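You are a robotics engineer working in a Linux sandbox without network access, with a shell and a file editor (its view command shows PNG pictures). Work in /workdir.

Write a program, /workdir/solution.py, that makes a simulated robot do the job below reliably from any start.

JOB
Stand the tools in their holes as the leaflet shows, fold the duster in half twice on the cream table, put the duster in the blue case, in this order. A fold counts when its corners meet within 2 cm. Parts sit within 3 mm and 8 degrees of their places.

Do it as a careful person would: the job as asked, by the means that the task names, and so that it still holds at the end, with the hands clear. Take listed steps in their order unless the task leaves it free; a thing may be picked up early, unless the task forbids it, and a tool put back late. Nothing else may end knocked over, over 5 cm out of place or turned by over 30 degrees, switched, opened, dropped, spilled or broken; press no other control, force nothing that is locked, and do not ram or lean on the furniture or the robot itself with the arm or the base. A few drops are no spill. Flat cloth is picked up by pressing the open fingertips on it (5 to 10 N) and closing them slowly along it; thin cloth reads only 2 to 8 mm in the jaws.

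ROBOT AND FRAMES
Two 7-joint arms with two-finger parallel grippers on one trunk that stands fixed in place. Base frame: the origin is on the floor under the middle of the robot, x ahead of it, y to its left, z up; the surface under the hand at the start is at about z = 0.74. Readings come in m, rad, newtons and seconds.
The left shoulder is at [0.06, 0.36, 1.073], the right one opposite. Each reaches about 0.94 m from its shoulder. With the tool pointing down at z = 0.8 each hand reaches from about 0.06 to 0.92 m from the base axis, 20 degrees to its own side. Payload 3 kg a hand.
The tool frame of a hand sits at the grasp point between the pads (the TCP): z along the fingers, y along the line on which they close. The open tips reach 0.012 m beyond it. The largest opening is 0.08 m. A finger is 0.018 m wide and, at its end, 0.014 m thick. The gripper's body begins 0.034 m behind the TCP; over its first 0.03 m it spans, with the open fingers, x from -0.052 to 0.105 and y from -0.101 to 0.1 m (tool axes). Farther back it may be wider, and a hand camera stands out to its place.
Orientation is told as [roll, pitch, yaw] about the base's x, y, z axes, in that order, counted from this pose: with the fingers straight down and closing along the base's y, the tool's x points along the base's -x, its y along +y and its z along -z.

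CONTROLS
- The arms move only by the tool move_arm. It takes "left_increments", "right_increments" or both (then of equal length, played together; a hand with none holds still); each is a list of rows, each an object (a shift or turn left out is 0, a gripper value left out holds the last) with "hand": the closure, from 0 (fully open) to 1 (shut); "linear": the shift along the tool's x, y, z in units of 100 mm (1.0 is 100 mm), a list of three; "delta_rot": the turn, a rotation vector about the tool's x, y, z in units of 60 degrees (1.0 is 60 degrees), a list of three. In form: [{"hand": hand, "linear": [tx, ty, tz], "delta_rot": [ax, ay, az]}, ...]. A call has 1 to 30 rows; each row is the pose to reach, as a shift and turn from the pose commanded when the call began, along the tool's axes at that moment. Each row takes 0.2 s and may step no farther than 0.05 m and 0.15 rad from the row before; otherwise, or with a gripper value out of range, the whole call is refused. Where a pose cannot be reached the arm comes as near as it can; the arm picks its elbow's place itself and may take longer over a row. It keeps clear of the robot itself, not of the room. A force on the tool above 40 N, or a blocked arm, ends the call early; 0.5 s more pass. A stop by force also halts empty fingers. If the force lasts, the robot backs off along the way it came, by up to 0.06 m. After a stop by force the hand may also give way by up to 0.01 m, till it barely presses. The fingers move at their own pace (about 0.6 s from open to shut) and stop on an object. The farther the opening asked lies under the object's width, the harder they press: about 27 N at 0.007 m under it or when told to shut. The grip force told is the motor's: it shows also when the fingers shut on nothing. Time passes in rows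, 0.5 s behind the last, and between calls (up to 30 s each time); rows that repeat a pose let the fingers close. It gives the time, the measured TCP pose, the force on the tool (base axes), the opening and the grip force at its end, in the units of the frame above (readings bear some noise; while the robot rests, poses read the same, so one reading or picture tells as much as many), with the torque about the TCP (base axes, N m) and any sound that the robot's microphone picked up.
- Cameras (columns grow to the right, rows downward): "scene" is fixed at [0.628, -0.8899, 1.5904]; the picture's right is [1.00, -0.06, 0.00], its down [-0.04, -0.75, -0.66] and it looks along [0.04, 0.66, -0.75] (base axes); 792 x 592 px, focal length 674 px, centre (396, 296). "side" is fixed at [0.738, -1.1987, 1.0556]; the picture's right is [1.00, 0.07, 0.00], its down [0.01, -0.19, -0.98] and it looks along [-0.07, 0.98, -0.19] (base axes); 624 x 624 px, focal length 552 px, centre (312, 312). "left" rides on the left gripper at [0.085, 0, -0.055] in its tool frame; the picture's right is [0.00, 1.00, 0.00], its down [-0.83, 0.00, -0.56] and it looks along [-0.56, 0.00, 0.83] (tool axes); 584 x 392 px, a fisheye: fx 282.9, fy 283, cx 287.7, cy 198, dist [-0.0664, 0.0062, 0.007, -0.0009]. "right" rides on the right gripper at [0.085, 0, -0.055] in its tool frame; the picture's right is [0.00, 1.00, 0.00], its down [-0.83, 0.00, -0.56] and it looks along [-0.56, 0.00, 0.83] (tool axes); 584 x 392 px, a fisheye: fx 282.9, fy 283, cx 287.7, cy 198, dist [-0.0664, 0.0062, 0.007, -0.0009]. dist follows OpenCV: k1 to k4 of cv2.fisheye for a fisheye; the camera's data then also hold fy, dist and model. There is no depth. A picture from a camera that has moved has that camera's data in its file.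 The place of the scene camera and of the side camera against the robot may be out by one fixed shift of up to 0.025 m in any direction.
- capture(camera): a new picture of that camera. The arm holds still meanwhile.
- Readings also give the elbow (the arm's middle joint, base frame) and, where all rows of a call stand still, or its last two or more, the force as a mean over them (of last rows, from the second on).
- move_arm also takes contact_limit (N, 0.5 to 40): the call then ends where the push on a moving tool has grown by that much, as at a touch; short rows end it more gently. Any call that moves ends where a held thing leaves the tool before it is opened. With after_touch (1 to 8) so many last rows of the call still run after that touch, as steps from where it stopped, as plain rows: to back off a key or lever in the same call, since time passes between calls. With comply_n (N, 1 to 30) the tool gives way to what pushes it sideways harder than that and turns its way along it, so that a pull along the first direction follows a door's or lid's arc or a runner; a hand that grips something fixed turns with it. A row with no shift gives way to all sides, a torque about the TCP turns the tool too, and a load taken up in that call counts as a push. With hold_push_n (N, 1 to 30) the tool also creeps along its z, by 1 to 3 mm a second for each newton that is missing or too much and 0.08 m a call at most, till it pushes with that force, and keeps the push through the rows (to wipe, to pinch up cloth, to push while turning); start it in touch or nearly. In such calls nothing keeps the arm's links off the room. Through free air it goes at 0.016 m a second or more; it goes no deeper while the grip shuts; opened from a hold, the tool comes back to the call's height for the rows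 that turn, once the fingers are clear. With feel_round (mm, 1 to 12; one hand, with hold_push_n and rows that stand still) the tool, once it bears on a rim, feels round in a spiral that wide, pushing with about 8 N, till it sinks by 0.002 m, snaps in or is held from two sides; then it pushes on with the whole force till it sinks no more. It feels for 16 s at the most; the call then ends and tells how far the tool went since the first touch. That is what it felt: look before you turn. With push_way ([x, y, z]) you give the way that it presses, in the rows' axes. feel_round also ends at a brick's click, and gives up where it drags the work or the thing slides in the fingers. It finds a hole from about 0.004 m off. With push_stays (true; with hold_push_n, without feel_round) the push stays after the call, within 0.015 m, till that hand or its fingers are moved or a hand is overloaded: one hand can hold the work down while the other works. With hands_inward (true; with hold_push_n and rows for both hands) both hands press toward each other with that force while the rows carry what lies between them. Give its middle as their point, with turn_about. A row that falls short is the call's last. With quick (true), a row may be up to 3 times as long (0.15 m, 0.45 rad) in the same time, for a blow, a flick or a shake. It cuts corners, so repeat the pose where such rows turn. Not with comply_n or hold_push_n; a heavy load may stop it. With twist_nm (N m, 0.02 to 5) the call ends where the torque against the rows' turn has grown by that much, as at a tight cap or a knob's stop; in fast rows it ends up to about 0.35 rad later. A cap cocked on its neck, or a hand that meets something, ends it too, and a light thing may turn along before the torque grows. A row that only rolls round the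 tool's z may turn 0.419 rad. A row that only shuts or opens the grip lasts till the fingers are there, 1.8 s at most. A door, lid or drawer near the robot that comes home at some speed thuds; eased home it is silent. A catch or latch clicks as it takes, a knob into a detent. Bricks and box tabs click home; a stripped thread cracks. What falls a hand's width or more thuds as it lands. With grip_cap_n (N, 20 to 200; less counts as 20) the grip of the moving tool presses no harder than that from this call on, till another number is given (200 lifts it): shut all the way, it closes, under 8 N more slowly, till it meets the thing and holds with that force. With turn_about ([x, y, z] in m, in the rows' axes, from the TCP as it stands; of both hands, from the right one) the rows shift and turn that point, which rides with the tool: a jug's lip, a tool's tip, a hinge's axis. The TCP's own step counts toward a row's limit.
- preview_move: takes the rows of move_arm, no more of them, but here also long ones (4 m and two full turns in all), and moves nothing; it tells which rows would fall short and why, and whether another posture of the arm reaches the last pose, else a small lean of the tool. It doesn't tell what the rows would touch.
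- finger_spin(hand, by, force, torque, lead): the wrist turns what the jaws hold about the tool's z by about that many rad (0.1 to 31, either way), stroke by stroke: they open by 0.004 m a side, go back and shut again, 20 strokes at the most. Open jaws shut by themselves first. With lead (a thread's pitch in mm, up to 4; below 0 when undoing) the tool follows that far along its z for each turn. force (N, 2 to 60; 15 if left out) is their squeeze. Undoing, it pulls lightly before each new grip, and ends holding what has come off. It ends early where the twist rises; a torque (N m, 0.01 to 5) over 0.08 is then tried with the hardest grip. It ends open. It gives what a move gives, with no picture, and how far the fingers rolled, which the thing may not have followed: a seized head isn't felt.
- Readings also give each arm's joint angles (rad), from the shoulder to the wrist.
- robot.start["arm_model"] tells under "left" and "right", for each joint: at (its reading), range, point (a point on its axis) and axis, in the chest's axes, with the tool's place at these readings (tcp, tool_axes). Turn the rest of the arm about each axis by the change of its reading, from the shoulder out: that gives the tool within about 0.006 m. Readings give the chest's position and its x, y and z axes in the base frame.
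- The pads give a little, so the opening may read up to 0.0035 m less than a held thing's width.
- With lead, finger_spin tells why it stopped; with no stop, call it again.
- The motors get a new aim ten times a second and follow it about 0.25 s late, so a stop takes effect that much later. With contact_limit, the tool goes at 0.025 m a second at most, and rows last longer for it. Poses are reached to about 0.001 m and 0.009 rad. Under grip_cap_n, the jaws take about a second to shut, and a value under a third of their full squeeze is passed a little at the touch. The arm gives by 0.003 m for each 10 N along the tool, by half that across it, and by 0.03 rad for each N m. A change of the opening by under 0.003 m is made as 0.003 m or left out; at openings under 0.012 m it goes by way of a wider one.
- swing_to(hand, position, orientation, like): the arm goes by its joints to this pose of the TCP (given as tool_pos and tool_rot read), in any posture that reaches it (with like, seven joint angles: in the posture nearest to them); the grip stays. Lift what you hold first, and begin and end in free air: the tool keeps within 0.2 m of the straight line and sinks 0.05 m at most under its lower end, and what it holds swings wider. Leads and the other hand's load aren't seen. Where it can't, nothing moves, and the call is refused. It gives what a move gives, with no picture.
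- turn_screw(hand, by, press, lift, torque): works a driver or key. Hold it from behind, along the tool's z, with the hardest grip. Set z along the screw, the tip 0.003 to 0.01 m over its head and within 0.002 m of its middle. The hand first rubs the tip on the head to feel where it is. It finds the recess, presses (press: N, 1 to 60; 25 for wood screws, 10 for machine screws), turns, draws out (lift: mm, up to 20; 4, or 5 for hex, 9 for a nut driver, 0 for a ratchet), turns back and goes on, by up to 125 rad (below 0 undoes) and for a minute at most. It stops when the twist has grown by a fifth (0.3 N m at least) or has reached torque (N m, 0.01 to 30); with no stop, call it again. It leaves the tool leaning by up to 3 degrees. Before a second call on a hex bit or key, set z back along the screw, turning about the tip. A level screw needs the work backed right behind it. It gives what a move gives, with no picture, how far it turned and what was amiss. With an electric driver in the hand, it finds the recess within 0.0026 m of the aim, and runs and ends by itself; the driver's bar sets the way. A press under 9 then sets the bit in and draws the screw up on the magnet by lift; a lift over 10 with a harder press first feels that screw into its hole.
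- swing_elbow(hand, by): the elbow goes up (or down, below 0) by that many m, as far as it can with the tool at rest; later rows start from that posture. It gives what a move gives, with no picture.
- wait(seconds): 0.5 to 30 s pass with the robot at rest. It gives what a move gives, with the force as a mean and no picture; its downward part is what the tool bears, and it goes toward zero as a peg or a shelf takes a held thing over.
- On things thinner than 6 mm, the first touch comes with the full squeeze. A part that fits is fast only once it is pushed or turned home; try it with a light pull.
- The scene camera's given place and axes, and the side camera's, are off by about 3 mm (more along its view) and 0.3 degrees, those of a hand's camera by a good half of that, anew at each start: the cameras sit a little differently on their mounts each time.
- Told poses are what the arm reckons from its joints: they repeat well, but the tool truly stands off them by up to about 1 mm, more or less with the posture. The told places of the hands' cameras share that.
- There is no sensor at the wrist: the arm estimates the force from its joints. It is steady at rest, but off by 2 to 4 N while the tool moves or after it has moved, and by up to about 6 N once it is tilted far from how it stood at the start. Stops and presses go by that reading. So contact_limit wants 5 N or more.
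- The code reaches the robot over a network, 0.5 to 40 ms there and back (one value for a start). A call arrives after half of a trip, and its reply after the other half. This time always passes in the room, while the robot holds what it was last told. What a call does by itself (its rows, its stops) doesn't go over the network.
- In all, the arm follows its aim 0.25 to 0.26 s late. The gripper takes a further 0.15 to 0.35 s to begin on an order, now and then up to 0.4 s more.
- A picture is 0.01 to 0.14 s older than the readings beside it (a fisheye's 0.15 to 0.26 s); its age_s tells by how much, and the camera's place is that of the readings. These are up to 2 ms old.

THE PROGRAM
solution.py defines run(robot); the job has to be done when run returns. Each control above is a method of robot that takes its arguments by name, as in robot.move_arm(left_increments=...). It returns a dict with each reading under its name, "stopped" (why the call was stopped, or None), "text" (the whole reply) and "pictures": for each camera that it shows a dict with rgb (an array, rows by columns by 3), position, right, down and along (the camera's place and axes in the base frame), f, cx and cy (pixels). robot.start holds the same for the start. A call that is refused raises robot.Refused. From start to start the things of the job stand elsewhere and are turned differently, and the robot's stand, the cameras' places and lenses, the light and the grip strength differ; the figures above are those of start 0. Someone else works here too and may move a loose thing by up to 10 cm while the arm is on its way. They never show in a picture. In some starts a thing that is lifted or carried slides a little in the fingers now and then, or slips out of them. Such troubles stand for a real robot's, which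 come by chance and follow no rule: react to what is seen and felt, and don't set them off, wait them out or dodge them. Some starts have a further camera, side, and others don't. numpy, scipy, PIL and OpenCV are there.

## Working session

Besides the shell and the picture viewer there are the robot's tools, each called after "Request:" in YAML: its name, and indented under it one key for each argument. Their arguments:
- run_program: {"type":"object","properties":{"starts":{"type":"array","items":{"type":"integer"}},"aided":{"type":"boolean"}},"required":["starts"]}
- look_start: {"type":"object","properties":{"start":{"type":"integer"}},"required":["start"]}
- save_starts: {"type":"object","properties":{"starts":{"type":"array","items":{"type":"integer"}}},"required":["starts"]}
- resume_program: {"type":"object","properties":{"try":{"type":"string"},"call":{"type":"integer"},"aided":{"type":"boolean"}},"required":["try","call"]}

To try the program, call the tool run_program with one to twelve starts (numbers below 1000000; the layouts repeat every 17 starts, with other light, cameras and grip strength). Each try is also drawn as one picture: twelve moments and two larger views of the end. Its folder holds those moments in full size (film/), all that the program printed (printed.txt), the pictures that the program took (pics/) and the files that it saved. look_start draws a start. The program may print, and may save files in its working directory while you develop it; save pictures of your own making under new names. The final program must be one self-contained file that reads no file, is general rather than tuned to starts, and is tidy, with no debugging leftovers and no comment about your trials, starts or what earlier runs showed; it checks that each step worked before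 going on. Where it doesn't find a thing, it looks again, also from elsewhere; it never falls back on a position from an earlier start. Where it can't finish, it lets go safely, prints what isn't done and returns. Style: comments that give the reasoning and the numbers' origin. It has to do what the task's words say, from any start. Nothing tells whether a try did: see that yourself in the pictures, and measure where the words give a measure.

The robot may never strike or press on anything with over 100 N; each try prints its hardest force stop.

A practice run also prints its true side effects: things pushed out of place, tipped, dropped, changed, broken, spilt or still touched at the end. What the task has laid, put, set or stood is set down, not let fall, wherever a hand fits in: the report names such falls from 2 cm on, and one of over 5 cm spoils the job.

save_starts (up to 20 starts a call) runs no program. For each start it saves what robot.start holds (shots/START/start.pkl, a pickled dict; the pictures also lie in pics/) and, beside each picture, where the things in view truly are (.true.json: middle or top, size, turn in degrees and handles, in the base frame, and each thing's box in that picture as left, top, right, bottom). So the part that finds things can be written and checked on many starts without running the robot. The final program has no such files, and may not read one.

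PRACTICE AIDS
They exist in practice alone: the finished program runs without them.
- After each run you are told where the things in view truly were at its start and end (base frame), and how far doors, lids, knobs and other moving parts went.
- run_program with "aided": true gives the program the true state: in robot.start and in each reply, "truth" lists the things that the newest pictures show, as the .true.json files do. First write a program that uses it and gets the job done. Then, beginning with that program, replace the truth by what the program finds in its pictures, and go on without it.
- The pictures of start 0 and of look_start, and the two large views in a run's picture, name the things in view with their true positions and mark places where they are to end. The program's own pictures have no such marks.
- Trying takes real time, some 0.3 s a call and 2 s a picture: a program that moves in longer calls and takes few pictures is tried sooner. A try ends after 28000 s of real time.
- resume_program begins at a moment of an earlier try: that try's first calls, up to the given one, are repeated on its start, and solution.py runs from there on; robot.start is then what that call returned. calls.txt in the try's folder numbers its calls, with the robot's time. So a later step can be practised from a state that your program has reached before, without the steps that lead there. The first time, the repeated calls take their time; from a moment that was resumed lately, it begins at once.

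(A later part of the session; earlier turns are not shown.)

```bash
cd /workdir; cat src/70_duster.py
```

```text
# ----------------------------------------------------------------------------
# Steps 2 and 3: the duster. Places are (u, v) in the table's frame, and so are yaws.
# ----------------------------------------------------------------------------

SIDE = 0.293                    # the duster's edge, measured in pictures of it lying flat
CLOTH_Z = TABLE_Z + 0.002       # the top of one layer
BITE = 0.012                    # a corner is pinched this far from its edges
OVERHANG = 0.018                # so much of the folded duster stands out stiffly over the table's end
CELL = 0.002
V = {}  #DEV
CASE_ASIDE = (0.455, 0.15)      # where the case waits, between the folding place and the shirt


def across(direction):
    return np.array([-direction[1], direction[0]])


def lean_apart(spacing):
    """The wrists need 0.26 m between them, and stand 0.3 m behind the TCPs."""
    return float(np.degrees(max(0.26 - spacing, 0) / 0.6)) * 1.8


class Outline:
    """The duster as one picture shows it, laid on a grid of the table."""

    def __init__(self, view, table, z=CLOTH_Z, up_to_v=WALL_V):
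        places = table.grid((-0.1, 0.72), (-0.1, up_to_v), CELL, z)
        self.view, self.places, self.cells = view, places, table.uv(places)
        yellow = ndimage.binary_opening(view.read(view.colour('yellow'), places) > 0.5, iterations=2)
        # Seen at a slant, its sheen pales it to the hue of wood; there is none of that in the folding place.
        u, v = np.moveaxis(self.cells, -1, 0)
        blueness, wooden = view.read(view.features[1], places), view.read(view.features[0], places) > 0.32
        mask = ndimage.binary_propagation(largest_patch(yellow), mask=(
            (blueness < -0.33) & (view.read(view.clear, places) > 0.5) & (u > 0) & (u < 0.33) & (v > 0) & (v < 0.27)))
        self.mask = ndimage.binary_fill_holes(ndimage.binary_dilation(mask, iterations=3, mask=(blueness < -0.4) & ~wooden))
        self.points = self.cells[self.mask]
        self.area = len(self.points) * CELL ** 2
        if self.area < 0.004:       # the oiler shows as less than half of this, the tightest heap as more
            raise Setback('the duster is not in the picture')
        border = max(cv2.findContours(self.mask.astype(np.uint8), cv2.RETR_LIST, cv2.CHAIN_APPROX_NONE)[0], key=len)
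        self.border = border[:, 0, 1], border[:, 0, 0]
        self.rim = self.cells[self.border]

    def tip(self, direction):
        reach = self.points @ unit(direction)
        return self.points[reach > reach.max() - CELL].mean(0)

    def inward(self, tip):
        """The line that halves the cloth's angle at a tip."""
        near = self.points[np.linalg.norm(self.points - tip, axis=1) < 0.035]
        return unit(near.mean(0) - tip)

    def depth(self):
        """For each point of the duster, its distance from the rim."""
        return ndimage.distance_transform_edt(self.mask)[self.mask] * CELL

    def bluntness(self):
        """For each point of the rim, the cloth's share of its surroundings: 0.25 at a square corner."""
        disc = cv2.getStructuringElement(cv2.MORPH_ELLIPSE, (31, 31)).astype(np.float32)
        return cv2.filter2D(self.mask.astype(np.float32), -1, disc / disc.sum())[self.border]

    def corner(self, tip):
        """Where the hems meet at that tip; None unless it lies flat and square."""
        distance = np.linalg.norm(self.rim - tip, axis=1)
        near = self.rim[(distance > 0.012) & (distance < 0.06)]
        side = (near - tip) @ across(self.inward(tip)) > 0
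        if min(side.sum(), (~side).sum()) < 12:
            return None
        hems = near[side], near[~side]
        normals = np.array([np.linalg.svd(hem - hem.mean(0))[2][1] for hem in hems])
        if abs(normals[0] @ normals[1]) > 0.35:     # 20 degrees off square
            return None
        meet = np.linalg.solve(normals, [n @ hem.mean(0) for n, hem in zip(normals, hems)])
        # Blur rounds a flat corner off by up to 6 mm. The rim's cells lie half a cell inside.
        return meet - 0.7 * CELL * self.inward(tip) if span(meet, tip) < 0.011 else None

    def edges(self, sideways=False):
        """Pairs of rim points to lift the duster by, the best first. After a draw the front tip is a
        true corner, and the straight rim that runs from it a hem. The rim at the back, where the
        hands were, would only give the same lay again."""
        blunt = self.bluntness()
        sharpest = np.flatnonzero((blunt == ndimage.minimum_filter1d(blunt, 15, mode='wrap')) & (blunt < 0.38))
        picks = np.union1d(sharpest, np.arange(0, len(self.rim), 7))
        front = self.rim[:, 1].min()
        bonus = np.isin(picks, sharpest) * np.interp(self.rim[picks, 1] - front, (0.02, 0.12), (0.07, 0.02))
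        pairs = []
        for i, j in itertools.permutations(range(len(picks)), 2):
            a, b = self.rim[picks[i]], self.rim[picks[j]]
            # Nearer than 0.185 m the wrists would meet; aslant the other way the arms would cross.
            if 0.185 < span(a, b) < SIDE + 0.02 and -100 < azimuth(b - a) < 45:
                beside = (self.rim - a) @ across(unit(b - a))
                side = 1 if beside.max() < -beside.min() else -1
                outward = side * across(unit(b - a))
                worth = (0.5 * span(a, b) + bonus[i] + bonus[j] - 2 * min((side * beside).max(), 0.04)
                         - 0.15 * max(outward[1], 0) - 0.03 * outward[1] - 0.001 * max(azimuth(b - a) - 15, 0)
                         + 0.3 * sideways * (abs(outward[0]) > 0.9))
                pairs.append((worth, a, b, outward))
        return [pair[1:] for pair in sorted(pairs, key=lambda pair: -pair[0])]

    def rim_at(self, place, outward):
        """The duster's outermost point in the lane that a finger sweeps through the place."""
        offsets = self.points - place
        lane = offsets[(abs(offsets @ across(outward)) < 0.005) & (abs(offsets @ outward) < 0.06)]
        return place + outward * (lane @ outward).max() if len(lane) else place

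    def front_corner(self, way):
        """Of the duster lying square with the table: its front corner towards +u (way 1) or -u (-1)."""
        near = self.points[np.linalg.norm(self.points - self.tip((way, -1)), axis=1) < 0.04]
        return np.array([way * np.percentile(way * near[:, 0], 97), np.percentile(near[:, 1], 3)]) + (way * CELL / 2, -CELL / 2)

    def front_hem(self):
        """Its two front corners, if a whole hem lies flat between them; else None."""
        near, far = (self.corner(self.tip((way, -1))) for way in (-1, 1))
        return (near, far) if near is not None and far is not None and abs(span(near, far) - SIDE) < 0.014 else None

    def measures(self, along_u, along_v):
        """Whether it is a rectangle of that size. Two layers that are 0.02 m out of
        step are 0.01 m wider than they should be, and their thickness adds 0.005 m."""
        sides = self.box()[1]
        over = sides - (along_u, along_v)
        return bool(self.area > 0.88 * sides.prod() and over.min() > -0.008 and over.max() < 0.02)

    def box(self):
        """Middle and sides (along u, along v) of the smallest rectangle round the duster."""
        middle, sides, angle = cv2.minAreaRect(self.rim.astype(np.float32))
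        return np.array(middle), np.array(sides if abs(wrap(angle, 0, 180)) < 45 else sides[::-1]) + CELL


class DusterStep:
    def __init__(self, bench):
        self.bench, self.table = bench, bench.table
        self.left, self.right = bench.left, bench.right
        self.home = Case(*bench.case.centre[:2], bench.case.yaw)
        self.tried = []     # places where the hand came up empty
        self.last_area = 0  # of the duster before the last round of spreading

    # -- looking and taking hold

    def axes(self, yaw, lean=0.0, roll=0.0):
        return pose(self.table.yaw + yaw, lean, roll)

    def yaw_of(self, arm):
        return wrap(split(arm.R)[1] - self.table.yaw)

    def look(self, u, v, z=1.08, height=CLOTH_Z):
        view = self.bench.look(self.table.point(u, v - 0.04, z), self.table.yaw + 90)
        outline = Outline(view, self.table, height)
        self.dev('look area %.2f' % (outline.area / SIDE ** 2))  #DEV
        return outline

    def find(self, u, v):
        """Looks where the duster should be, then all over the table, and again from over its middle."""
        for place in ((u, v), (0.15, 0.2), (0.45, 0.2), (0.15, 0.45)):
            try:
                outline = self.look(*place, 1.12)
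            except Setback:
                continue
            middle = outline.points.mean(0)
            return outline if span(middle, place) < 0.12 else self.look(*np.clip(middle, 0.05, (0.55, 0.4)), 1.12)
        raise Setback('the duster was not found')

    def dev(self, *a):  #DEV
        T = TRUTH.get('duster'); C = T and np.c_[self.table.uv(T['own_corners']), np.array(T['own_corners'])[:, 2] - TABLE_Z]  #DEV
        log('[%.0f p%d]' % (self.right.time, dev_note.n), *a, T and np.round(C * 1000).astype(int).tolist(), 'w %.4f %.4f' % (self.left.width, self.right.width), 'elb %.2f %.2f' % (self.left.elbow[2], self.right.elbow[2]))  #DEV

    def off_walls(self, places):
        """By how much places are too near the case for the open fingers (0.045 m), or the table's edges."""
        case = self.bench.case
        xy = abs(Table(case.centre, case.yaw).uv(self.table.point(*places.T))) - CASE_HALF
        return np.maximum(0.05 - abs(xy.max(1)), 0) + np.maximum(0.03 - places.min(1), 0)

    def bare(self, places):
        """Whether fingertips may be set down there: on the table, and clear of the block and the case."""
        u, v = np.transpose(places)
        return (u > 0.003) & (v > 0.003) & (v < 0.285) & (u < self.table.uv(self.bench.case.centre)[0] - CASE_HALF[0] - 0.015)

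    def untried(self, places):
        return np.all([np.linalg.norm(places - place, axis=1) > 0.025 for place in self.tried + [(9, 9)]], axis=0)

    def plan_touch(self, arm, place, yaws, opening, lean=0):
        """The hand's pose with its open fingertips on the table at the place, for the best of the
        yaws; it leans more than asked only to reach. None if there is no room or reach."""
        bench, best = self.bench, (-np.inf, None)
        for (rank, yaw), more in itertools.product(enumerate(yaws), (0, 10, -10, 20, -20, 30)):
            R = self.axes(yaw, lean + more)
            p = self.table.point(*place) - TIP * R[:, 2]
            if arm.yaw_free(split(R)[1], p) and arm.reaches(p, R) and arm.reaches(p + 0.05 * UP, R):
                room = min(hand_clearance(p, R, opening, bench.case.standing()), bench.room(p, R), 0.015)
                worth = 1e4 * room - 5 * rank - abs(more)
                if room > 0.003 and worth > best[0] and abs(lean + more) <= 30:
                    best = worth, (p, R)
        return best[1]

    def hover(self, arm, touch, opening):
        if touch is None:
            raise Setback(f'the {arm.side} hand cannot get at the duster')
        p, R = touch
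        self.bench.travel(arm, at(p, TABLE_Z + 0.06), R, opening)
        arm.raise_elbow()
        arm.go(to(at(p, TABLE_Z + 0.04), R, rows=2))    # the fingertips are still over the rim's height

    def holds(self, arm):
        return 0.0008 < arm.width < 0.016       # a pinch of one layer reads 0.002, a handful up to 0.012

    def check_held(self, *arms):
        for arm in arms:
            if not self.holds(arm):
                raise Setback(f'the {arm.side} hand does not hold the duster')

    def grab(self, outline):
        """A handful from the middle of a heap. At the back the fingers close along
        the wooden block's length, so that they cannot take that as well."""
        arm, places = self.right, outline.points
        place = places[(outline.depth() - 2 * self.off_walls(places) + self.untried(places)).argmax()]
        self.tried.append(place)
        yaws = (90, 75, 105, 270) if place[1] > 0.26 else (90, 60, 120, 30, 150, 0, 180)
        self.hover(arm, self.plan_touch(arm, place, yaws, 0.064), 0.064)
        arm.attempt(to(at(arm.p, TABLE_Z + 0.018), rows=5), contact_limit=6)
        arm.attempt(to(opening=0.0), to(), to())
        self.dev('grab', place, arm.p[2])  #DEV
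        self.check_held(arm)

    def pinch(self, arm, outline, touch, inward, opening, firm=0.0013):
        """Sets the open fingertips down and closes them slowly. On cloth they press with 7 N, as the
        task says. Astride a corner they slide on the bare table, where they judder from 4 N on.
        If the cloth was only pushed along, they try again a little farther in."""
        self.hover(arm, touch, opening)
        p, R = touch
        for _ in range(3):
            for limit in (6, 9):    # the force reading may jump by 6 N as the arm sets off
                arm.attempt(to(at(p, TABLE_Z + 0.005), R, rows=12), contact_limit=limit)
                if arm.p[2] < TABLE_Z + 0.03:
                    break
            z0 = arm.p[2]  #DEV
            fingertips = [self.table.uv(p + way * (opening / 2 + 0.006) * R[:, 1]) for way in (-1, 1)]
            on_cloth = any(np.linalg.norm(outline.points - tip, axis=1).min() < 0.005 for tip in fingertips)
            for force in (7 if on_cloth else 2, 2, 1):
                closing = [to(opening=w) for w in np.arange(arm.width - 0.004, 0.011, -0.004)]
                if arm.attempt(to(), *closing, to(opening=0.0, rows=3),
                               hold_push_n=force, push_way=(arm.R.T @ -UP).tolist()):
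                    break
            self.dev('pinch', arm.side, self.table.uv(p + TIP * R[:, 2]), 'yaw %.0f' % self.yaw_of(arm), 'touch %.4f' % z0, on_cloth, force)  #DEV
            if arm.width > firm:
                break
            p = p + 0.005 * heading(self.table.yaw + azimuth(inward)) * (firm < 0.0015)
            opening = min(opening + 0.008 * (firm > 0.0015), MAX_OPENING)
            arm.go(to(arm.p + 0.003 * UP, opening=0.015, rows=3), to(arm.p + 0.025 * UP, rows=2),
                   to(at(p, arm.p[2] + 0.025), R, opening, rows=3))
        self.check_held(arm)

    def let_go(self, *arms):
        together({arm: [to(opening=max(0.04, arm.width), rows=4), to(arm.p + 0.03 * UP, rows=2),
                        to(at(arm.p, max(arm.p[2] + 0.04, TRAVEL_Z - 0.03)), opening=MAX_OPENING)] for arm in arms})

    def move(self, arm, *stations, step=0.045):
        """One hand through stations (u, v, z, yaw), leaning as its reach asks for."""
        goals = [to(self.table.point(u, v, z), self.axes(yaw)) for u, v, z, yaw in stations]
        arm.go(*(to(p, arm.leant(p, R)) for p, R, _ in arm.plan(goals, step)), step=step + 0.001)

    def step_aside(self, arm):
        """Out of the other arm's way and its pictures."""
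        u, v, z, yaw = (0.5, -0.03, 1.0, 110) if arm is self.right else (-0.17, 0.42, 1.1, -30)
        p = self.table.point(u, v, z)
        self.bench.travel(arm, p, arm.leant(p, self.axes(yaw)))
        arm.unwind()

    def carry(self, spacing, *stations, step=0.045, must_arrive=True):
        """Both hands, spacing apart along u and cameras outside, through stations (u of their middle,
        v, z, roll). Before the table only the left one rolls: its palm would meet the right shoulder."""
        goals, lean = {self.left: [], self.right: []}, max(lean_apart(spacing), 5)
        for u, v, z, roll in stations:
            goals[self.left].append(to(self.table.point(u - spacing / 2, v, z), self.axes(0, lean + 5, roll)))
            goals[self.right].append(to(self.table.point(u + spacing / 2, v, z), self.axes(180, lean - 5, -max(roll, 0))))
        arrived = together(goals, step)
        log('Q', stations[-1], self.left.joints.round(1), self.right.joints.round(1), 'w %.4f %.4f' % (self.left.width, self.right.width))  #DEV
        self.check_held(self.left, self.right)
        if must_arrive and not arrived:
            raise Setback('the hands did not get where they should')

    # -- making room

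    def make_room(self):
        """The heap goes to the back, and the case to where the heap lay, with its strip at the back."""
        arm = self.right
        for _ in range(6):
            outline = self.find(0.36, 0.2)
            if np.mean((outline.points[:, 0] > 0.29) & (outline.points[:, 1] < 0.36)) < 0.03 \
                    and np.mean(outline.points[:, 1] < 0.3) < 0.03:
                return slide_case(self.bench, Case(*self.table.point(*CASE_ASIDE)[:2], self.table.yaw))
            try:
                self.grab(outline)
                self.move(arm, (*self.table.uv(arm.p), 1.17, 70), (0.11, 0.49, 1.15, 80))
                arm.wait(1)
                self.move(arm, (0.11, 0.49, 0.95, 80), (0.13, 0.46, 0.79, 80), step=0.025)
            except Setback as setback:
                log('SETBACK', setback)  #DEV
            self.let_go(arm)
        raise Setback('the duster could not be moved out of the way')

    # -- spreading

    def pull_out(self, outline):
        """One hand lets a heap hang and draws it out along u, long enough for two hands. It takes
        the sharpest tip that has bare table round it, else a handful."""
        arm, rim = self.right, outline.rim
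        worth = (np.linalg.norm(rim - outline.points.mean(0), axis=1) - outline.bluntness()
                 - 10 * self.off_walls(rim) - (rim[:, 1] > 0.26) - ~self.untried(rim))
        if worth.max() > -0.4:
            tip = rim[worth.argmax()]
            inward = outline.inward(tip)
            self.tried.append(tip)
            yaws = azimuth(inward) + np.array([0, 180, 20, 200, -20, 160])
            self.pinch(arm, outline, self.plan_touch(arm, tip + BITE * inward, yaws, 0.06), inward, 0.06)
        else:
            self.grab(outline)
        self.lay_out(arm)

    def lay_out(self, arm):
        yaw, start, end = (90, 0.12, 0.30) if arm is self.right else (0, 0.2, 0.04)
        self.move(arm, (*self.table.uv(arm.p), max(arm.p[2], 1.1), self.yaw_of(arm)), (start, 0.15, 1.15, yaw))
        self.check_held(arm)
        self.move(arm, (start, 0.15, 0.93, yaw), (end, 0.15, 0.79, yaw), step=0.035)
        self.let_go(arm)
        self.tried = []

    def take_edge(self, outline):
        """Both hands pinch the best edge near its ends, across it, with one fingertip on the cloth:
        this takes only the top layer. False if no edge will do."""
        # A flap along one side stays in the jaws round after round; lifted by a side edge, it falls open.
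        stuck = 0.65 * SIDE ** 2 < outline.area < min(self.last_area + 0.05 * SIDE ** 2, 0.9 * SIDE ** 2)
        stuck = stuck and not outline.front_hem()
        self.last_area = 0 if stuck else outline.area
        opening, gather = 0.044, 0.03       # so much cloth buckles up between the fingers
        for a, b, outward in outline.edges(stuck):
            corners = outline.corner(a), outline.corner(b)
            whole = all(c is not None for c in corners) and abs(span(*corners) - SIDE) < 0.014
            a, b = corners if whole else (a, b)
            # A pinch leaves a crease, and a creased corner curls up by 2 cm: so as far in as the wrists allow.
            along, bite = unit(b - a), np.clip((span(a, b) - 0.19) / 2, 0.016, 0.045)
            places = np.array([outline.rim_at(place, outward) + (opening / 2 - gather) * outward
                               for place in (a + bite * along, b - bite * along)])
            fingertips = np.vstack([places + reach * outward for reach in (-opening / 2 - 0.01, opening / 2 - 0.005)])
            if not (self.bare(fingertips).all() and self.untried(places).all()):
                continue
            touches = [self.plan_touch(arm, place, [azimuth(way * along)], opening, lean_apart(span(*places)))
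                       for arm, place, way in zip((self.left, self.right), places, (1, -1))]
            if all(touches):
                break
        else:
            return False
        log('edge', a, b, whole, '%.3f' % span(a, b), 'stuck' * stuck)  #DEV
        self.step_aside(self.right)
        for arm, place, touch in zip((self.left, self.right), places, touches):
            try:
                self.pinch(arm, outline, touch, -outward, opening)
            except Setback:
                self.tried.append(place)
                raise
        return True

    def spread(self, outline):
        """One round of spreading. Both hands hang the duster before the table's front edge and draw
        it onto the top: the edge smooths out the lower corners, which would land tucked under."""
        if not self.take_edge(outline):
            return self.pull_out(outline)
        spacing, u = span(self.left.p, self.right.p) - 0.004, 0.165
        self.carry(spacing, (u, 0.15, 0.93, 0), (u, 0.09, 1.06, 0))
        # Where the robot stands close to the table, its own shoulder may cut this part short.
        self.carry(spacing, (u, 0.04, 1.06, -40), (u, -0.04, 1.05, -50), (u, -0.04, 0.92, -50), step=0.03,
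                   must_arrive=False)
        self.carry(spacing, (u, 0.04, 0.88, -35), (u, 0.13, 0.83, 0), (u, 0.29, 0.78, 5), step=0.022)
        self.let_go(self.left, self.right)
        self.step_aside(self.left)
        self.tried = []

    # -- folding

    def take_middle(self, outline):
        """If the duster lies flat, both hands pinch the middles of its side hems, with both
        fingertips on the cloth. At a smaller opening than this they slide without raising a fold."""
        hem, opening = outline.front_hem(), V['mid']
        if hem is None or outline.area < V.get('flat', 0.8) * SIDE ** 2:
            return False
        along = unit(hem[1] - hem[0])
        back, plans = across(along), []
        for arm, corner, way in zip((self.left, self.right), hem, (1, -1)):
            middle = corner + SIDE / 2 * back
            rim = outline.rim_at(middle, -way * along)
            place = rim + way * BITE * along
            touch = self.plan_touch(arm, place, [azimuth(way * along)], opening)
            if not (touch and span(rim, middle) < 0.015 and self.bare([place - 0.05 * back, place + 0.05 * back]).all()):
                return False
            plans.append((arm, touch, way * along))
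        self.step_aside(self.right)
        for arm, touch, inward in plans:
            self.pinch(arm, outline, touch, inward, opening, firm=0.002)
        self.bench.view(self.right); self.dev('gripped', self.table.uv(self.left.p), self.table.uv(self.right.p), opening)  #DEV
        return True

    def fold_once(self):
        """Hanging from its middle line the duster folds itself, and no corner needs to be handled.
        It is drawn onto the table as a strip along u that stands out over the table's end."""
        spacing = span(self.left.p, self.right.p) + V.get('taut', 0.003)    # a slack crease would sag into a bow
        u = SIDE / 2 - OVERHANG
        self.carry(spacing, (u, 0.16, 0.85, 0), (u, 0.09, 0.93, 0), step=0.025)
        self.carry(spacing, (u, 0.04, 0.93, -40), (u, -0.04, 0.92, -50), (u, -0.04, 0.84, -50), step=0.03,
                   must_arrive=False)
        self.carry(spacing, (u, 0.04, 0.82, -35), (u, 0.13, 0.80, 0), (u, 0.205, 0.785, 0), step=0.02)
        self.carry(spacing, (u, 0.22, 0.768, 0), step=0.01)
        self.let_go(self.left, self.right)
        self.step_aside(self.left)

    def recover(self):
        """After a setback: what is still held is laid down on the table, and both hands are cleared."""
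        left, right = self.left, self.right
        holder = next((arm for arm in (right, left) if self.holds(arm) and arm.p[2] > TABLE_Z + 0.03), None)
        for arm in (right, left):
            if arm is not holder:
                self.let_go(arm)
                self.step_aside(arm)
        if holder:
            self.lay_out(holder)
            self.step_aside(holder)

    def tips_at(self, u, v, z, roll, opening=None, rows=1, yaw=90):
        """A goal for the right hand's fingertips; they close in the plane of the second fold."""
        R = self.axes(yaw, 0, roll * np.sign(yaw))
        return to(self.table.point(u, v, z) - TIP * R[:, 2], R, opening, rows)

    def fold_again(self, outline):
        """Lays the end that stands out on the far one. One finger comes from below and so takes both
        layers; a pinch from above would get only the upper one. The new crease is to stand out in its
        turn, so the strip is first pulled that far. The hand stays low and rolls forward early, so that
        the corners beside it droop the way they are to lie."""
        arm, tips = self.right, self.tips_at
        u, v = outline.front_corner(-1)
        grip = 0.058        # behind the corners: nearer to them, the other wing would flop over
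        v += grip
        self.bench.travel(arm, *tips(-0.008, v, 0.79, -35, MAX_OPENING)[:3])
        for _ in range(2):
            arm.go(tips(-0.008, v, 0.77, -35, MAX_OPENING, rows=3), tips(-0.004, v, 0.746, -35, rows=4),
                   tips(0.003, v, 0.746, -35, rows=2), tips(0.003, v, 0.746, -35, 0.0, rows=5))
            arm.width > 0.005 and self.bench.view(arm)  #DEV
            self.dev('scoop', v, self.table.uv(arm.p), arm.p[2], arm.force)  #DEV
            if arm.width < 0.005:       # two layers read 0.0025
                break
            arm.go(to(opening=MAX_OPENING, rows=4))
        self.check_held(arm)
        arm.go(tips(-0.01, v, 0.775, -20), step=0.015)
        pull = -0.141
        for _ in range(3):
            arm.go(tips(pull, v, 0.80, 15), tips(-0.04, v, 0.81, 15), tips(0.015, v, 0.825, 15), step=0.015)
            end, side = Outline(self.bench.view(arm), self.table, CLOTH_Z + 0.002).front_corner(1)
            self.dev('far end', end, side, pull, u)  #DEV
            too_far = end - (SIDE / 2 - OVERHANG + 0.002)
            if too_far < 0.004:
                break
            pull -= too_far
        self.check_held(arm)
        u, v = end + u, side + grip - 0.002
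        arm.go(tips(u - 0.045, v, 0.805, 35), tips(u + 0.002, v, 0.78, 35), tips(u, v, 0.76, 28, rows=5),
               tips(u, v, 0.76, 25, 0.024, rows=4), tips(u + 0.024, v, 0.758, 22, rows=4),
               tips(u + 0.028, v, 0.775, 15), step=0.01)
        self.bench.view(arm); result(self, 'landed')  #DEV
        # A light stroke towards the corners, just over the four layers, lays them down.
        arm.attempt(tips(end - 0.07, side + 0.022, 0.78, 0, 0.0), tips(end - 0.06, side + 0.017, 0.751, 0),
                    tips(end + 0.015, side + 0.01, 0.75, 0), step=0.008)
        arm.go(to(arm.p + 0.03 * UP, rows=2), to(at(arm.p, 0.87), opening=MAX_OPENING), step=0.025)

    # -- putting it into the case

    def put_away(self, outline):
        """Takes all four layers at the middle of the crease and tows the duster, lying flat, round and
        over the case's wall; lifted by one point it would collapse. The fingers come in nearly level,
        since steeper ones would roll the crease and so shift the upper half."""
        arm, table, bench = self.right, self.table, self.bench
        inside = table.uv(bench.case.point(0, INSIDE_Y))
        v = np.median(outline.points[outline.points[:, 0] < 0.03, 1])

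        def tips(u, z, roll, opening=None, rows=1):
            return self.tips_at(u, v, z, roll, opening, rows, yaw=-90)

        bench.travel(arm, *tips(-0.05, 0.81, -35, 0.05)[:3])
        # Where the robot stands close to the table, its own base keeps the hand steeper.
        for roll in (-65, -58, -50, -42, -35):
            if arm.attempt(tips(-0.04, 0.742, roll)):
                break
        arm.go(tips(-0.002, 0.742, roll, rows=5), tips(-0.002, 0.742, roll, 0.015, rows=6),
               tips(-0.002, 0.742, roll, 0.0, rows=3))
        bench.view(arm); self.dev('scoop2', v, roll)  #DEV
        self.check_held(arm)
        arm.go(tips(-0.01, 0.77, -30), step=0.01)
        # The duster turns about a point 0.09 m behind the grip, which is steered onto the case's middle line.
        pivot, course, goals = table.uv(arm.p) + (0.09, 0), 180.0, []
        while pivot[0] + 0.09 < inside[0] + 0.046 or course > 45:
            steer = np.clip(azimuth((0.08, inside[1] - pivot[1])) - course, -7, 7)
            course += steer
            pivot += heading(course)[:2] * (0.004 if abs(steer) == 7 else 0.008)
            u, v = pivot + 0.09 * heading(course)[:2]
            z = np.interp(u - inside[0], (-0.2, -0.13, -0.03, 0.048), (0.775, 0.805, 0.805, 0.768))
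            goals.append(to(table.point(u, v, z), self.axes(course + 90, 0, 15)))
        arm.go(*goals)
        bench.view(arm); self.dev('towed')  #DEV
        self.check_held(arm)
        arm.attempt(to(opening=0.024, rows=4), to(arm.p + 0.01 * table.U + 0.015 * UP, rows=2),
                    to(at(arm.p + 0.01 * table.U, TRAVEL_Z), opening=MAX_OPENING))
```

```bash
cd /workdir; cat src/40_bench.py src/50_tools.py src/60_case.py
```

```text
# ----------------------------------------------------------------------------
# The workplace: both arms and what is known of the table and the case
# ----------------------------------------------------------------------------

TRAVEL_Z = 0.90     # with the TCP here, an empty hand clears the tallest tool (top at 0.83)
WALL_V = 0.635      # the table is this deep and stands against the wall
# The box that the task gives for the hand is mostly air. Its parts as pictures show them, in
# the tool frame, as (lowest x, highest x, half width, z at which each begins): the palm, its
# thicker back, a small box behind it and the camera.
HAND_PARTS = ((-0.025, 0.025, 0.101, -0.034), (-0.034, 0.034, 0.101, -0.058),
              (-0.054, 0.0, 0.035, -0.04), (0.0, 0.104, 0.02, -0.036))
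HULL = np.vstack([[(x, y, z) for *xs, half, front in HAND_PARTS for x in np.linspace(*xs, 3)
                   for y in np.linspace(-half, half, 7) for z in (front, -0.07, -0.10)],
                  *(0.06 * ring(12) - back * UP for back in (0.15, 0.2, 0.25))])     # the wrist


class Bench:
    def __init__(self, robot):
        self.robot = robot
        self.left, self.right = Arm(robot, 'left'), Arm(robot, 'right')
        self.left.other, self.right.other = self.right, self.left
        self.left.note(robot.start)
        self.mount = {'left': np.zeros(6), 'right': np.zeros(6)}
        self.tint = {'left': None, 'right': None}
        self.table = self.case = self.leaflet = None

    def view(self, arm):
        picture = arm.picture()
        view = View(picture, arm.width, self.mount[arm.side], self.tint[arm.side])
        self.tint[arm.side] = view.tint
        return view

    def room(self, p, R):
        """The hand's distance from the tall things: the leaflet and the wall."""
        if self.leaflet is None:
            return 1.0
        points = p + HULL @ R.T
        return min(self.leaflet.distance(points).min(), WALL_V - self.table.uv(points)[:, 1].max())

    def travel(self, arm, p, R, opening=None, over=TRAVEL_Z):
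        """Up, across and down, so that the hand passes over everything on the table.
        If it would brush the leaflet or the wall, it does its turning further in front."""
        z = max(over, min(arm.p[2], p[2]))
        up = [to(at(arm.p, z))] if arm.p[2] < z - 0.01 else []
        down = [to(at(p, z), R, opening)] if p[2] < z - 0.01 else []
        routes = [up + down + [to(p, R, opening)]]
        if self.leaflet is not None:
            front = self.table.point(0.12, 0.25, z)
            routes.append(up + [to(front), to(front, R)] + down + [to(p, R, opening)])
        routes = [[to(q, arm.leant(q, S), w) for q, S, w in arm.plan(goals, 0.045)] for goals in routes]
        try:
            arm.go(*max(routes, key=lambda goals: min(0.005, *(self.room(*goal[:2]) for goal in goals))), step=0.046)
        except Setback:
            if arm.stopped:
                raise
            # The arm picks its elbow's place itself and may have wound itself up.
            arm.swing(at(p, z + 0.05), R)
            arm.go(to(p, R, opening))

    def look(self, camera, yaw, lean=-18.0):
        """A view with the right hand's camera at the given place. At a lean of -18 it
        looks nearly straight down, with the fingers out of the picture's middle."""
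        arm, R = self.right, pose(yaw, lean)
        for _ in range(3):
            R = arm.leant(camera - R @ HAND_CAMERA, pose(yaw, lean))
        self.travel(arm, camera - R @ HAND_CAMERA, R)
        return self.view(arm)

    def park_left(self):
        """In front of its own shoulder, out of the other arm's way and its pictures."""
        arm = self.left
        arm.go(to(at(arm.p, max(arm.p[2], 1.0))), to(arm.shoulder + [0.36, -0.06, 0.06], pose(-10)))

    def survey(self):
        """Finds the table's corner from high over the space that both arms reach."""
        self.park_left()
        for camera in ([0.44, -0.22, 1.25], [0.50, -0.10, 1.20], [0.40, -0.34, 1.30]):
            self.tint['right'] = None
            view = self.look(np.array(camera), 45)
            rough = find_table(view)
            self.table = rough and fit_table([view], rough)
            if self.table:
                return view
        raise Setback('the table was not found')

    def find_case(self, view=None):
        """Looks for the case all over the table, then measures it from over its middle."""
        table = self.table
        for u, v in ((0.25, 0.10), (0.40, 0.05), (0.10, 0.05)):
            view = view or self.look(table.point(u, v, 1.2), table.yaw + 90)
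            case, score = find_case(view, table.grid((-0.1, 0.8), (-0.1, 0.7), 0.004), np.arange(0, 360, 4))
            log('case', case.centre, case.yaw, score)  #DEV
            if score > 0.5 and self.measure_case(case):
                return
            view = None
        raise Setback('the blue case was not found')

    def measure_case(self, case):
        yaw = self.right.bearing(case.centre) + 20
        case, contrast = fit_case(self.look(at(case.centre, 1.02), yaw), case)
        log('case fit', case.centre, '%.1f %.2f' % (case.yaw, contrast), TRUTH.get('blue case', {}).get('centre'), TRUTH.get('blue case', {}).get('yaw'))  #DEV
        if contrast > 0.55:
            self.case = case
        return contrast > 0.55

    def calibrate(self):
        """The holes leave 1 mm of play, less than the camera's mounting error; seen
        with the hand turned three ways they give that error."""
        arm, sightings = self.right, []
        middle = self.case.holes().mean(0)
        yaws = sorted((self.case.yaw + 90 * k for k in range(4)), key=lambda a: arm.wrist_turn(a, middle))
        for yaw in [a for a in yaws if arm.yaw_free(a, middle)][:3]:
            view = self.look(at(middle, 0.95), yaw)
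            holes = find_holes(view, self.case, list(range(len(TOOLS))))
            if len(holes) >= 4:
                sightings.append((view, holes))
        if len(sightings) < 3:
            raise Setback('the holes of the case did not show')
        self.mount['right'], self.case = calibrate(sightings, self.case)


# ----------------------------------------------------------------------------
# Step 1: the tools
# ----------------------------------------------------------------------------

CARRY_Z = 0.85      # a carried tool's foot: over the tallest of the others even if it slides by 2 cm
HOVER_Z = 0.865     # the empty hand's TCP: the fingertips are 25 mm over the tallest tool


def tip_depth(lean):
    """How far the fingertips' lowest edge lies under the TCP; a finger is 0.018 m wide."""
    return TIP * np.cos(np.radians(lean)) + 0.009 * abs(np.sin(np.radians(lean)))


def hand_clearance(p, R, opening, standing):
    """The least gap between the hand at (p, R) and standing tools, given as (tool, foot).
    The fingers spread outwards towards the palm."""
    if not standing:
        return 1.0
    radius = np.concatenate([tool.r[::-6] for tool, _ in standing])
    x, y, z = ((np.vstack([foot + tool.z[::-6, None] * UP for tool, foot in standing]) - p) @ R).T
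    rim = radius * abs(R[2, 0])     # by so much a leaning palm comes nearer to a top's edge
    outer = opening / 2 + 0.015 + 0.7 * np.clip(-z, 0, None)
    return min(np.max([low - x - radius, x - high - radius, abs(y) - half - radius, z - front - rim], axis=0).min()
               for low, high, half, front in (*HAND_PARTS, (-0.011, 0.011, outer, TIP)))


class ToolStep:
    def __init__(self, bench):
        self.bench, self.arm = bench, bench.right
        self.waiting = {}       # {tool: foot} of the tools that are not yet in their holes
        self.ruled_out = []     # (tool, place) where a close look did not show that tool
        self.done = []

    def seat(self, tool):
        return self.bench.case.seat(tool)

    def others(self, tool):
        return [(t, self.seat(t)) for t in self.done] + [item for item in self.waiting.items() if item[0] is not tool]

    def search(self, shift=0.0):
        """Finds the tools that are still to be moved, in views from three sides."""
        bench, table = self.bench, self.bench.table
        views = [bench.look(table.point(u + shift, v + shift, z), table.yaw + yaw, lean) for u, v, z, yaw, lean in
                 ((-0.02, 0.31, 1.02, 0, -10), (0.14, 0.22, 1.05, 90, -15), (0.30, 0.29, 1.04, 180, -10))]
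        bench.table = fit_table(views, table) or table
        bench.leaflet = find_leaflet(views, table) or bench.leaflet
        places = table.grid((0.003, 0.42), (0.003, WALL_V), 0.003).reshape(-1, 3)
        for tool in self.done:
            places = places[np.linalg.norm((places - self.seat(tool))[:, :2], axis=1) > 0.018]
        self.waiting = find_tools(views, [t for t in TOOLS if t not in self.done], places, self.ruled_out)

    def best_yaw(self, tool, p, lean, bonus=lambda yaw: 0):
        """The yaw that leaves the hand at p the most room, as (worth, yaw).
        5 mm are room enough; beyond that an easy wrist counts for more."""
        bench, arm, others, best = self.bench, self.arm, self.others(tool), (-1.0, None)
        high = at(p, CARRY_Z + 0.045)
        for yaw in range(0, 360, 10):
            R = pose(yaw, lean)
            if arm.yaw_free(yaw, p) and arm.reaches(p, R) and arm.reaches(p + 0.05 * UP, R):
                worth = min(hand_clearance(p, R, tool.opening, others), 0.005,
                            bench.room(p, R) - 0.003, bench.room(high, R) - 0.003)
                worth += bonus(yaw) - 3e-6 * abs(arm.wrist_turn(yaw, p) - 30)
                best = max(best, (worth, yaw), key=lambda b: b[0])
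        return best

    def plan_release(self, tool, rise, lean):
        """(worth, yaw, TCP's height) at the hole. The tool goes home, or as far as the fingertips
        allow; where the hand is cramped it is let go 10 mm deep and sinks the other 10 itself."""
        seat = self.seat(tool)

        def hole_in_sight(yaw):
            """The camera, behind the hand, should not have a seated tool before the hole."""
            return -0.0015 * any(unit(seat - self.seat(t)) @ heading(yaw) > 0.75 for t in self.done)

        plans = []
        for foot_z, cost in ((HOLE_FLOOR_Z, 0.0), (RIM_Z - 0.010, 0.001)):
            z = max(foot_z + rise, RIM_Z + tip_depth(lean) + 0.001)
            worth, yaw = self.best_yaw(tool, at(seat, z), lean, hole_in_sight)
            plans.append((worth - cost, yaw, z))
            if worth > 0.004:
                break
        return max(plans, key=lambda plan: plan[0])

    def plan_grip(self, tool, foot):
        """How to hold the tool so that the hand clears its neighbours both where it stands and
        at its hole: (TCP over the foot, lean, yaw). The hand leans only about the line on which
        it closes, which leaves the tool upright. A deep grip is best: it outlasts a slide."""
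        best = (-0.5, None)
        for lean in (0, 10, -10, 20, -20, 30, -30, -40):
            for rise in tool.grips:
                cost = 0.25 * (rise - tool.grips[0]) + 3e-5 * abs(lean)
                own_top = (tool.height - rise) * np.cos(np.radians(lean)) + tool.r[-1] * abs(np.sin(np.radians(lean)))
                if own_top > 0.0315 or 0.022 - cost < best[0]:
                    continue    # its top would meet the palm, or this grip cannot be the best
                pick, yaw = self.best_yaw(tool, foot + rise * UP, lean)
                place = self.plan_release(tool, rise, lean)[0]
                worth = pick + place + 4 * min(pick, place, 0.003) - cost
                if worth > best[0]:
                    best = worth, (rise, lean, yaw)
                    dev = pick, place  #DEV
        if best[1] is None:
            raise Setback(f'the {tool.name} is out of reach')
        log('grip', tool.name, '%.3f %d %d' % best[1], 'room %.4f %.4f' % dev)  #DEV
        return best[1]

    def close_views(self, p, last_yaw):
        """Two views at a right angle from over p, which shows between the fingers."""
        bench, arm, p = self.bench, self.arm, at(p, HOVER_Z)

        def nearest(wanted, period):
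            clear = [a for a in range(0, 360, 10) if arm.yaw_free(a, p) and bench.room(p, arm.leant(p, pose(a))) > 0.008]
            return min(clear or [arm.bearing(p)],
                       key=lambda a: abs(wrap(a - wanted, 0, period)) + 0.02 * abs(arm.wrist_turn(a, p) - 45))

        views, last_yaw = [], nearest(last_yaw, 360)
        for yaw in (nearest(last_yaw + 90, 180), last_yaw):
            bench.travel(arm, p, arm.leant(p, pose(yaw)), MAX_OPENING, over=HOVER_Z)
            views.append(bench.view(arm))
        return views

    def pick(self, tool):
        """Takes the standing tool; returns the TCP's height over its foot and the hand's lean."""
        bench, arm, near = self.bench, self.arm, self.waiting[tool]
        views = self.close_views(near, self.plan_grip(tool, near)[2])
        foot = pin_down(views, tool, near)
        alike = [likeness([view], tool, foot[None], UP, 0.002, 0.002)[0] for view in views]
        log('pin', tool.name, foot, np.round(alike, 2), TRUTH.get(tool.name, {}).get('centre'))  #DEV
        if np.mean(alike) < 0.6 or min(alike) < 0.3:
            self.ruled_out.append((tool, near))
            raise Setback(f'the {tool.name} is not where it seemed to be')
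        rise, lean, yaw = self.plan_grip(tool, foot)
        p, R = foot + rise * UP, pose(yaw, lean)
        bench.travel(arm, at(p, HOVER_Z + 0.01), arm.leant(at(p, HOVER_Z + 0.01), R), tool.opening, over=HOVER_Z)
        arm.go(to(at(p, foot[2] + tool.height + 0.022), R, rows=3))
        # A fingertip may come down on the block or the case; the grip is then that much higher.
        slow = at(p, max(p[2], RIM_Z + tip_depth(lean) + 0.004))
        if not arm.attempt(to(slow, R, rows=8), to(p, R, rows=1 + int((slow[2] - p[2]) / 0.003)), contact_limit=6):
            log('touch', arm.p - p, arm.force)  #DEV
            if arm.p[2] - foot[2] > tool.grips[-1]:
                raise Setback(f'the hand met something over the {tool.name}')
            p = at(p, arm.p[2] + 0.002)
        arm.attempt(to(p, R), to(opening=0.0), to())
        rise = arm.p[2] - foot[2]
        log('grasp', arm.width, arm.p - p, arm.force)  #DEV
        if abs(arm.width + 0.0005 - tool.width_at(rise)) > 0.0035:
            raise Setback(f'the {tool.name} is not between the pads')
        del self.waiting[tool]
        up = at(arm.p, CARRY_Z + rise)
        arm.attempt(to(arm.p + 0.02 * UP, rows=3), to(arm.p + 0.05 * UP), to(up, arm.leant(up, R)), step=0.03)
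        return rise, lean

    def check_held(self, tool):
        if self.arm.width < 0.003:      # the thinnest part of any tool reads 0.006
            raise Setback(f'the {tool.name} has slipped out')

    def sight_hole(self, tool, rise, R):
        """Hovers over the tool's hole and measures it afresh: the case may have been moved."""
        bench, arm = self.bench, self.arm
        hole = bench.case.holes()[tool.hole]
        over = at(hole, CARRY_Z + rise)
        bench.travel(arm, over, arm.leant(over, R), over=over[2])
        holes = find_holes(bench.view(arm), bench.case, [t.hole for t in TOOLS if t not in self.done])
        log('holes', {k: np.round((h - bench.case.holes()[k])[:2] * 1000, 1) for k, h in holes.items()})  #DEV
        T = TRUTH.get(tool.name); T and log('inhand', tool.name.split()[-1], np.round((arm.p - rise * UP + tool.height / 2 * UP - T['centre']) * 1000, 1), T['tilt'], arm.width)  #DEV
        if tool.hole not in holes:
            return None
        bench.case.centre += level(holes[tool.hole] - hole)
        return holes[tool.hole]

    def insert(self, tool, hole, rise, R, lowest):
        """Lowers the held tool into the hole. True if it was felt to go in."""
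        arm, on_rim = self.arm, RIM_Z + rise
        arm.go(to(at(hole, on_rim + 0.035), R, rows=2))     # a tool that has slid hangs lower
        arm.attempt(to(at(hole, on_rim + 0.008), R, rows=6), to(at(hole, on_rim - 0.004), R, rows=5),
                    to(at(hole, lowest), R, rows=5), contact_limit=5)
        stop = arm.p[2]
        log('down', 'foot %.4f' % (arm.p[2] - rise), arm.force, arm.width, (arm.p - hole)[:2])  #DEV
        self.check_held(tool)
        if stop < on_rim - 0.007:
            return True
        arm.attempt(to(rows=10), hold_push_n=6, feel_round=3, push_way=(arm.R.T @ -UP).tolist())
        log('feel', 'foot %.4f' % (arm.p[2] - rise), arm.force, arm.width, (arm.p - hole)[:2], arm.stopped)  #DEV
        return arm.p[2] < stop - 0.007

    def let_go(self, tool):
        arm = self.arm
        arm.attempt(to(opening=max(tool.opening, arm.width)), to(), to())
        up = at(arm.p, max(HOVER_Z + 0.01, arm.p[2] + 0.05))
        arm.attempt(to(arm.p + 0.045 * UP, rows=3), to(up, arm.leant(up, arm.R)), to(opening=MAX_OPENING))

    def missing(self):
        """The tools that do not show in their holes, in a slanting view square to the strip."""
        bench, arm = self.bench, self.arm
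        if not bench.measure_case(bench.case):
            bench.find_case()
        over = at(bench.case.holes().mean(0), TRAVEL_Z)
        yaw = min((bench.case.yaw + 90, bench.case.yaw - 90), key=lambda a: abs(arm.wrist_turn(a, over) - 45))
        bench.travel(arm, over, arm.leant(over, pose(yaw)), MAX_OPENING)
        view = bench.view(arm)
        log('seated', ['%.2f' % shows_seated(view, t, self.seat(t)) for t in TOOLS])  #DEV
        return [t for t in TOOLS if shows_seated(view, t, self.seat(t)) < 0.5]

    def move(self, tool):
        rise, lean = self.pick(tool)
        for _ in range(3):
            self.check_held(tool)
            _, yaw, lowest = self.plan_release(tool, rise, lean)
            R = pose(self.arm.bearing(self.seat(tool)) if yaw is None else yaw, lean)
            hole = self.sight_hole(tool, rise, R)
            if hole is not None:
                break
            log('CASE LOST')  #DEV
            self.bench.find_case()
        else:
            raise Setback(f'the hole for the {tool.name} does not show')
        felt = self.insert(tool, hole, rise, R, lowest)
        self.let_go(tool)
        # A tool that has slid in the fingers stops early although it is home; a picture tells.
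        if not felt and tool in self.missing():
            raise Setback(f'the {tool.name} did not go into its hole')
        self.done.append(tool)

    def run(self):
        self.search()
        for tool in TOOLS:
            for attempt in range(4):
                try:
                    if tool not in self.waiting:
                        raise Setback(f'the {tool.name} was not found')
                    self.move(tool)
                    break
                except Setback as setback:
                    log('SETBACK %.0f' % self.arm.time, setback)  #DEV
                    self.let_go(tool)
                    self.search(0.02 * (attempt % 2))
        log('FINAL', [t.name for t in self.missing()])  #DEV


# ----------------------------------------------------------------------------
# Sliding the case. It stands on the only part of the table that both arms reach,
# so it is slid aside for the folding and afterwards back to where it stood.
# ----------------------------------------------------------------------------

WALL_GRIP_Z = RIM_Z - 0.001     # 13 mm of the wall lie between the pads
WALL_OPENING = 0.02
# Places on the walls' middle line, far enough from the strip for the palm to miss the
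# tools, and the yaw against the case's at which the fingers close across the wall.
WALL_GRIPS = ([(x, -0.1175, 0) for x in (0.0, -0.06, 0.06)]
              + [(x, y, 90) for x in (-0.0935, 0.0935) for y in (-0.03, -0.085)])


def case_route(case, goal, turning_place, long_way=False):
    """Places of the case on its way, 15 mm or 5 degrees apart. It turns only where there is room."""
    spin = wrap(goal.yaw - case.yaw)
    spin -= 360 * np.sign(spin) * long_way
    stops = [np.r_[case.centre[:2], case.yaw], np.r_[goal.centre[:2], case.yaw + spin]]
    if abs(spin) > 20:
        stops[1:1] = np.r_[turning_place[:2], case.yaw], np.r_[turning_place[:2], case.yaw + spin]
    route = [case]
    for a, b in zip(stops, stops[1:]):
        count = 1 + int(max(span(a, b) / 0.015, abs(b[2] - a[2]) / 5))
        route += [Case(*x) for x in np.linspace(a, b, count + 1)[1:]]
    return route


def plan_slide(bench, goal, free=lambda p: 0.0):
    """The hand's poses for the wall grip that takes the case farthest towards the goal.
    free(p) is a bonus for grips with nothing beside the wall."""
    arm, case, best = bench.right, bench.case, (-9.0, None)
    ways = (False, True) if abs(wrap(goal.yaw - case.yaw)) > 150 else (False,)
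    for route in (case_route(case, goal, bench.table.point(0.41, 0.15), way) for way in ways):
        for (x, y, across), flip, lean in itertools.product(WALL_GRIPS, (0, 180), (0, 15, -15, 30, -30)):
            poses = [(c.point(x, y, WALL_GRIP_Z), pose(c.yaw + across + flip, lean)) for c in route]
            if hand_clearance(*poses[0], WALL_OPENING, case.standing()) < 0.008:
                continue
            wrist = np.unwrap([arm.wrist_turn(split(R)[1], p) for p, R in poses], period=360)
            fine = [arm.reaches(p, R) and -100 <= w <= 190 and bench.room(p, R) > 0.01
                    for (p, R), w in zip(poses, wrist)]
            count = (fine + [False]).index(False)
            worth = count / len(poses) - 0.002 * abs(lean) - 0.1 * np.hypot(x, y) + free(poses[0][0])
            if count > 1 and worth > best[0]:
                best = worth, poses[:count]
                dev = x, y, flip, lean, count, len(poses)  #DEV
    if best[1] is None:
        raise Setback('no wall of the case can be reached')
    log('slide plan', dev)  #DEV
    return best[1]


def slide_case(bench, goal, free=lambda p: 0.0):
    """Slides the case by one of its walls until a picture shows it at the goal."""
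    arm = bench.right
    for tries in range(6):
        # The case twists in the fingers by some degrees, so the last few are not worth many tries.
        if span(bench.case.centre, goal.centre) < 0.01 + 0.004 * tries and abs(wrap(bench.case.yaw - goal.yaw)) < 4 + 2.5 * tries:
            return
        poses = plan_slide(bench, goal, free)
        p, R = poses[0]
        bench.travel(arm, at(p, RIM_Z + 0.025), R, WALL_OPENING)
        if arm.attempt(to(p, R, rows=8), contact_limit=6):
            arm.attempt(to(opening=0.0), to())
            log('wall', arm.width, arm.force)  #DEV
            if 0.002 < arm.width < 0.009:       # the wall is 4 to 5 mm thick
                wall = arm.width
                arm.attempt(*(to(p, R) for p, R in poses[1:]), to())
                # The case lags in a turn and pries the fingers (0.018 m wide) apart, which tells by how much.
                lag = np.degrees(np.arcsin(np.clip((arm.width - wall) / 0.018, 0, 0.4)))
                turned = wrap(split(poses[-1][1])[1] - split(poses[max(-len(poses), -12)][1])[1])
                if lag > 4 and abs(turned) > 4:
                    arm.attempt(to(R=turn(UP, np.sign(turned) * lag) @ arm.R, rows=4), to())
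                log('lag', lag, turned)  #DEV
                log('slid', arm.width, arm.force, arm.p - poses[-1][0])  #DEV
        # The case has moved with the hand as far as that got.
        reached = min(poses, key=lambda q: span(q[0], arm.p) + 0.002 * angle_between(q[1], arm.R))
        spin = split(reached[1])[1] - split(poses[0][1])[1]
        centre = reached[0] + turn(UP, spin) @ (bench.case.centre - poses[0][0])
        arm.attempt(to(opening=WALL_OPENING), to(), to(arm.p + 0.03 * UP, rows=2))
        if not bench.measure_case(Case(*centre[:2], bench.case.yaw + spin)):
            bench.find_case()
        log('case at', bench.table.uv(bench.case.centre), wrap(bench.case.yaw - bench.table.yaw), 'expected', bench.table.uv(centre), '%.0f s' % arm.time)  #DEV
    raise Setback('the case could not be slid to its place')
```

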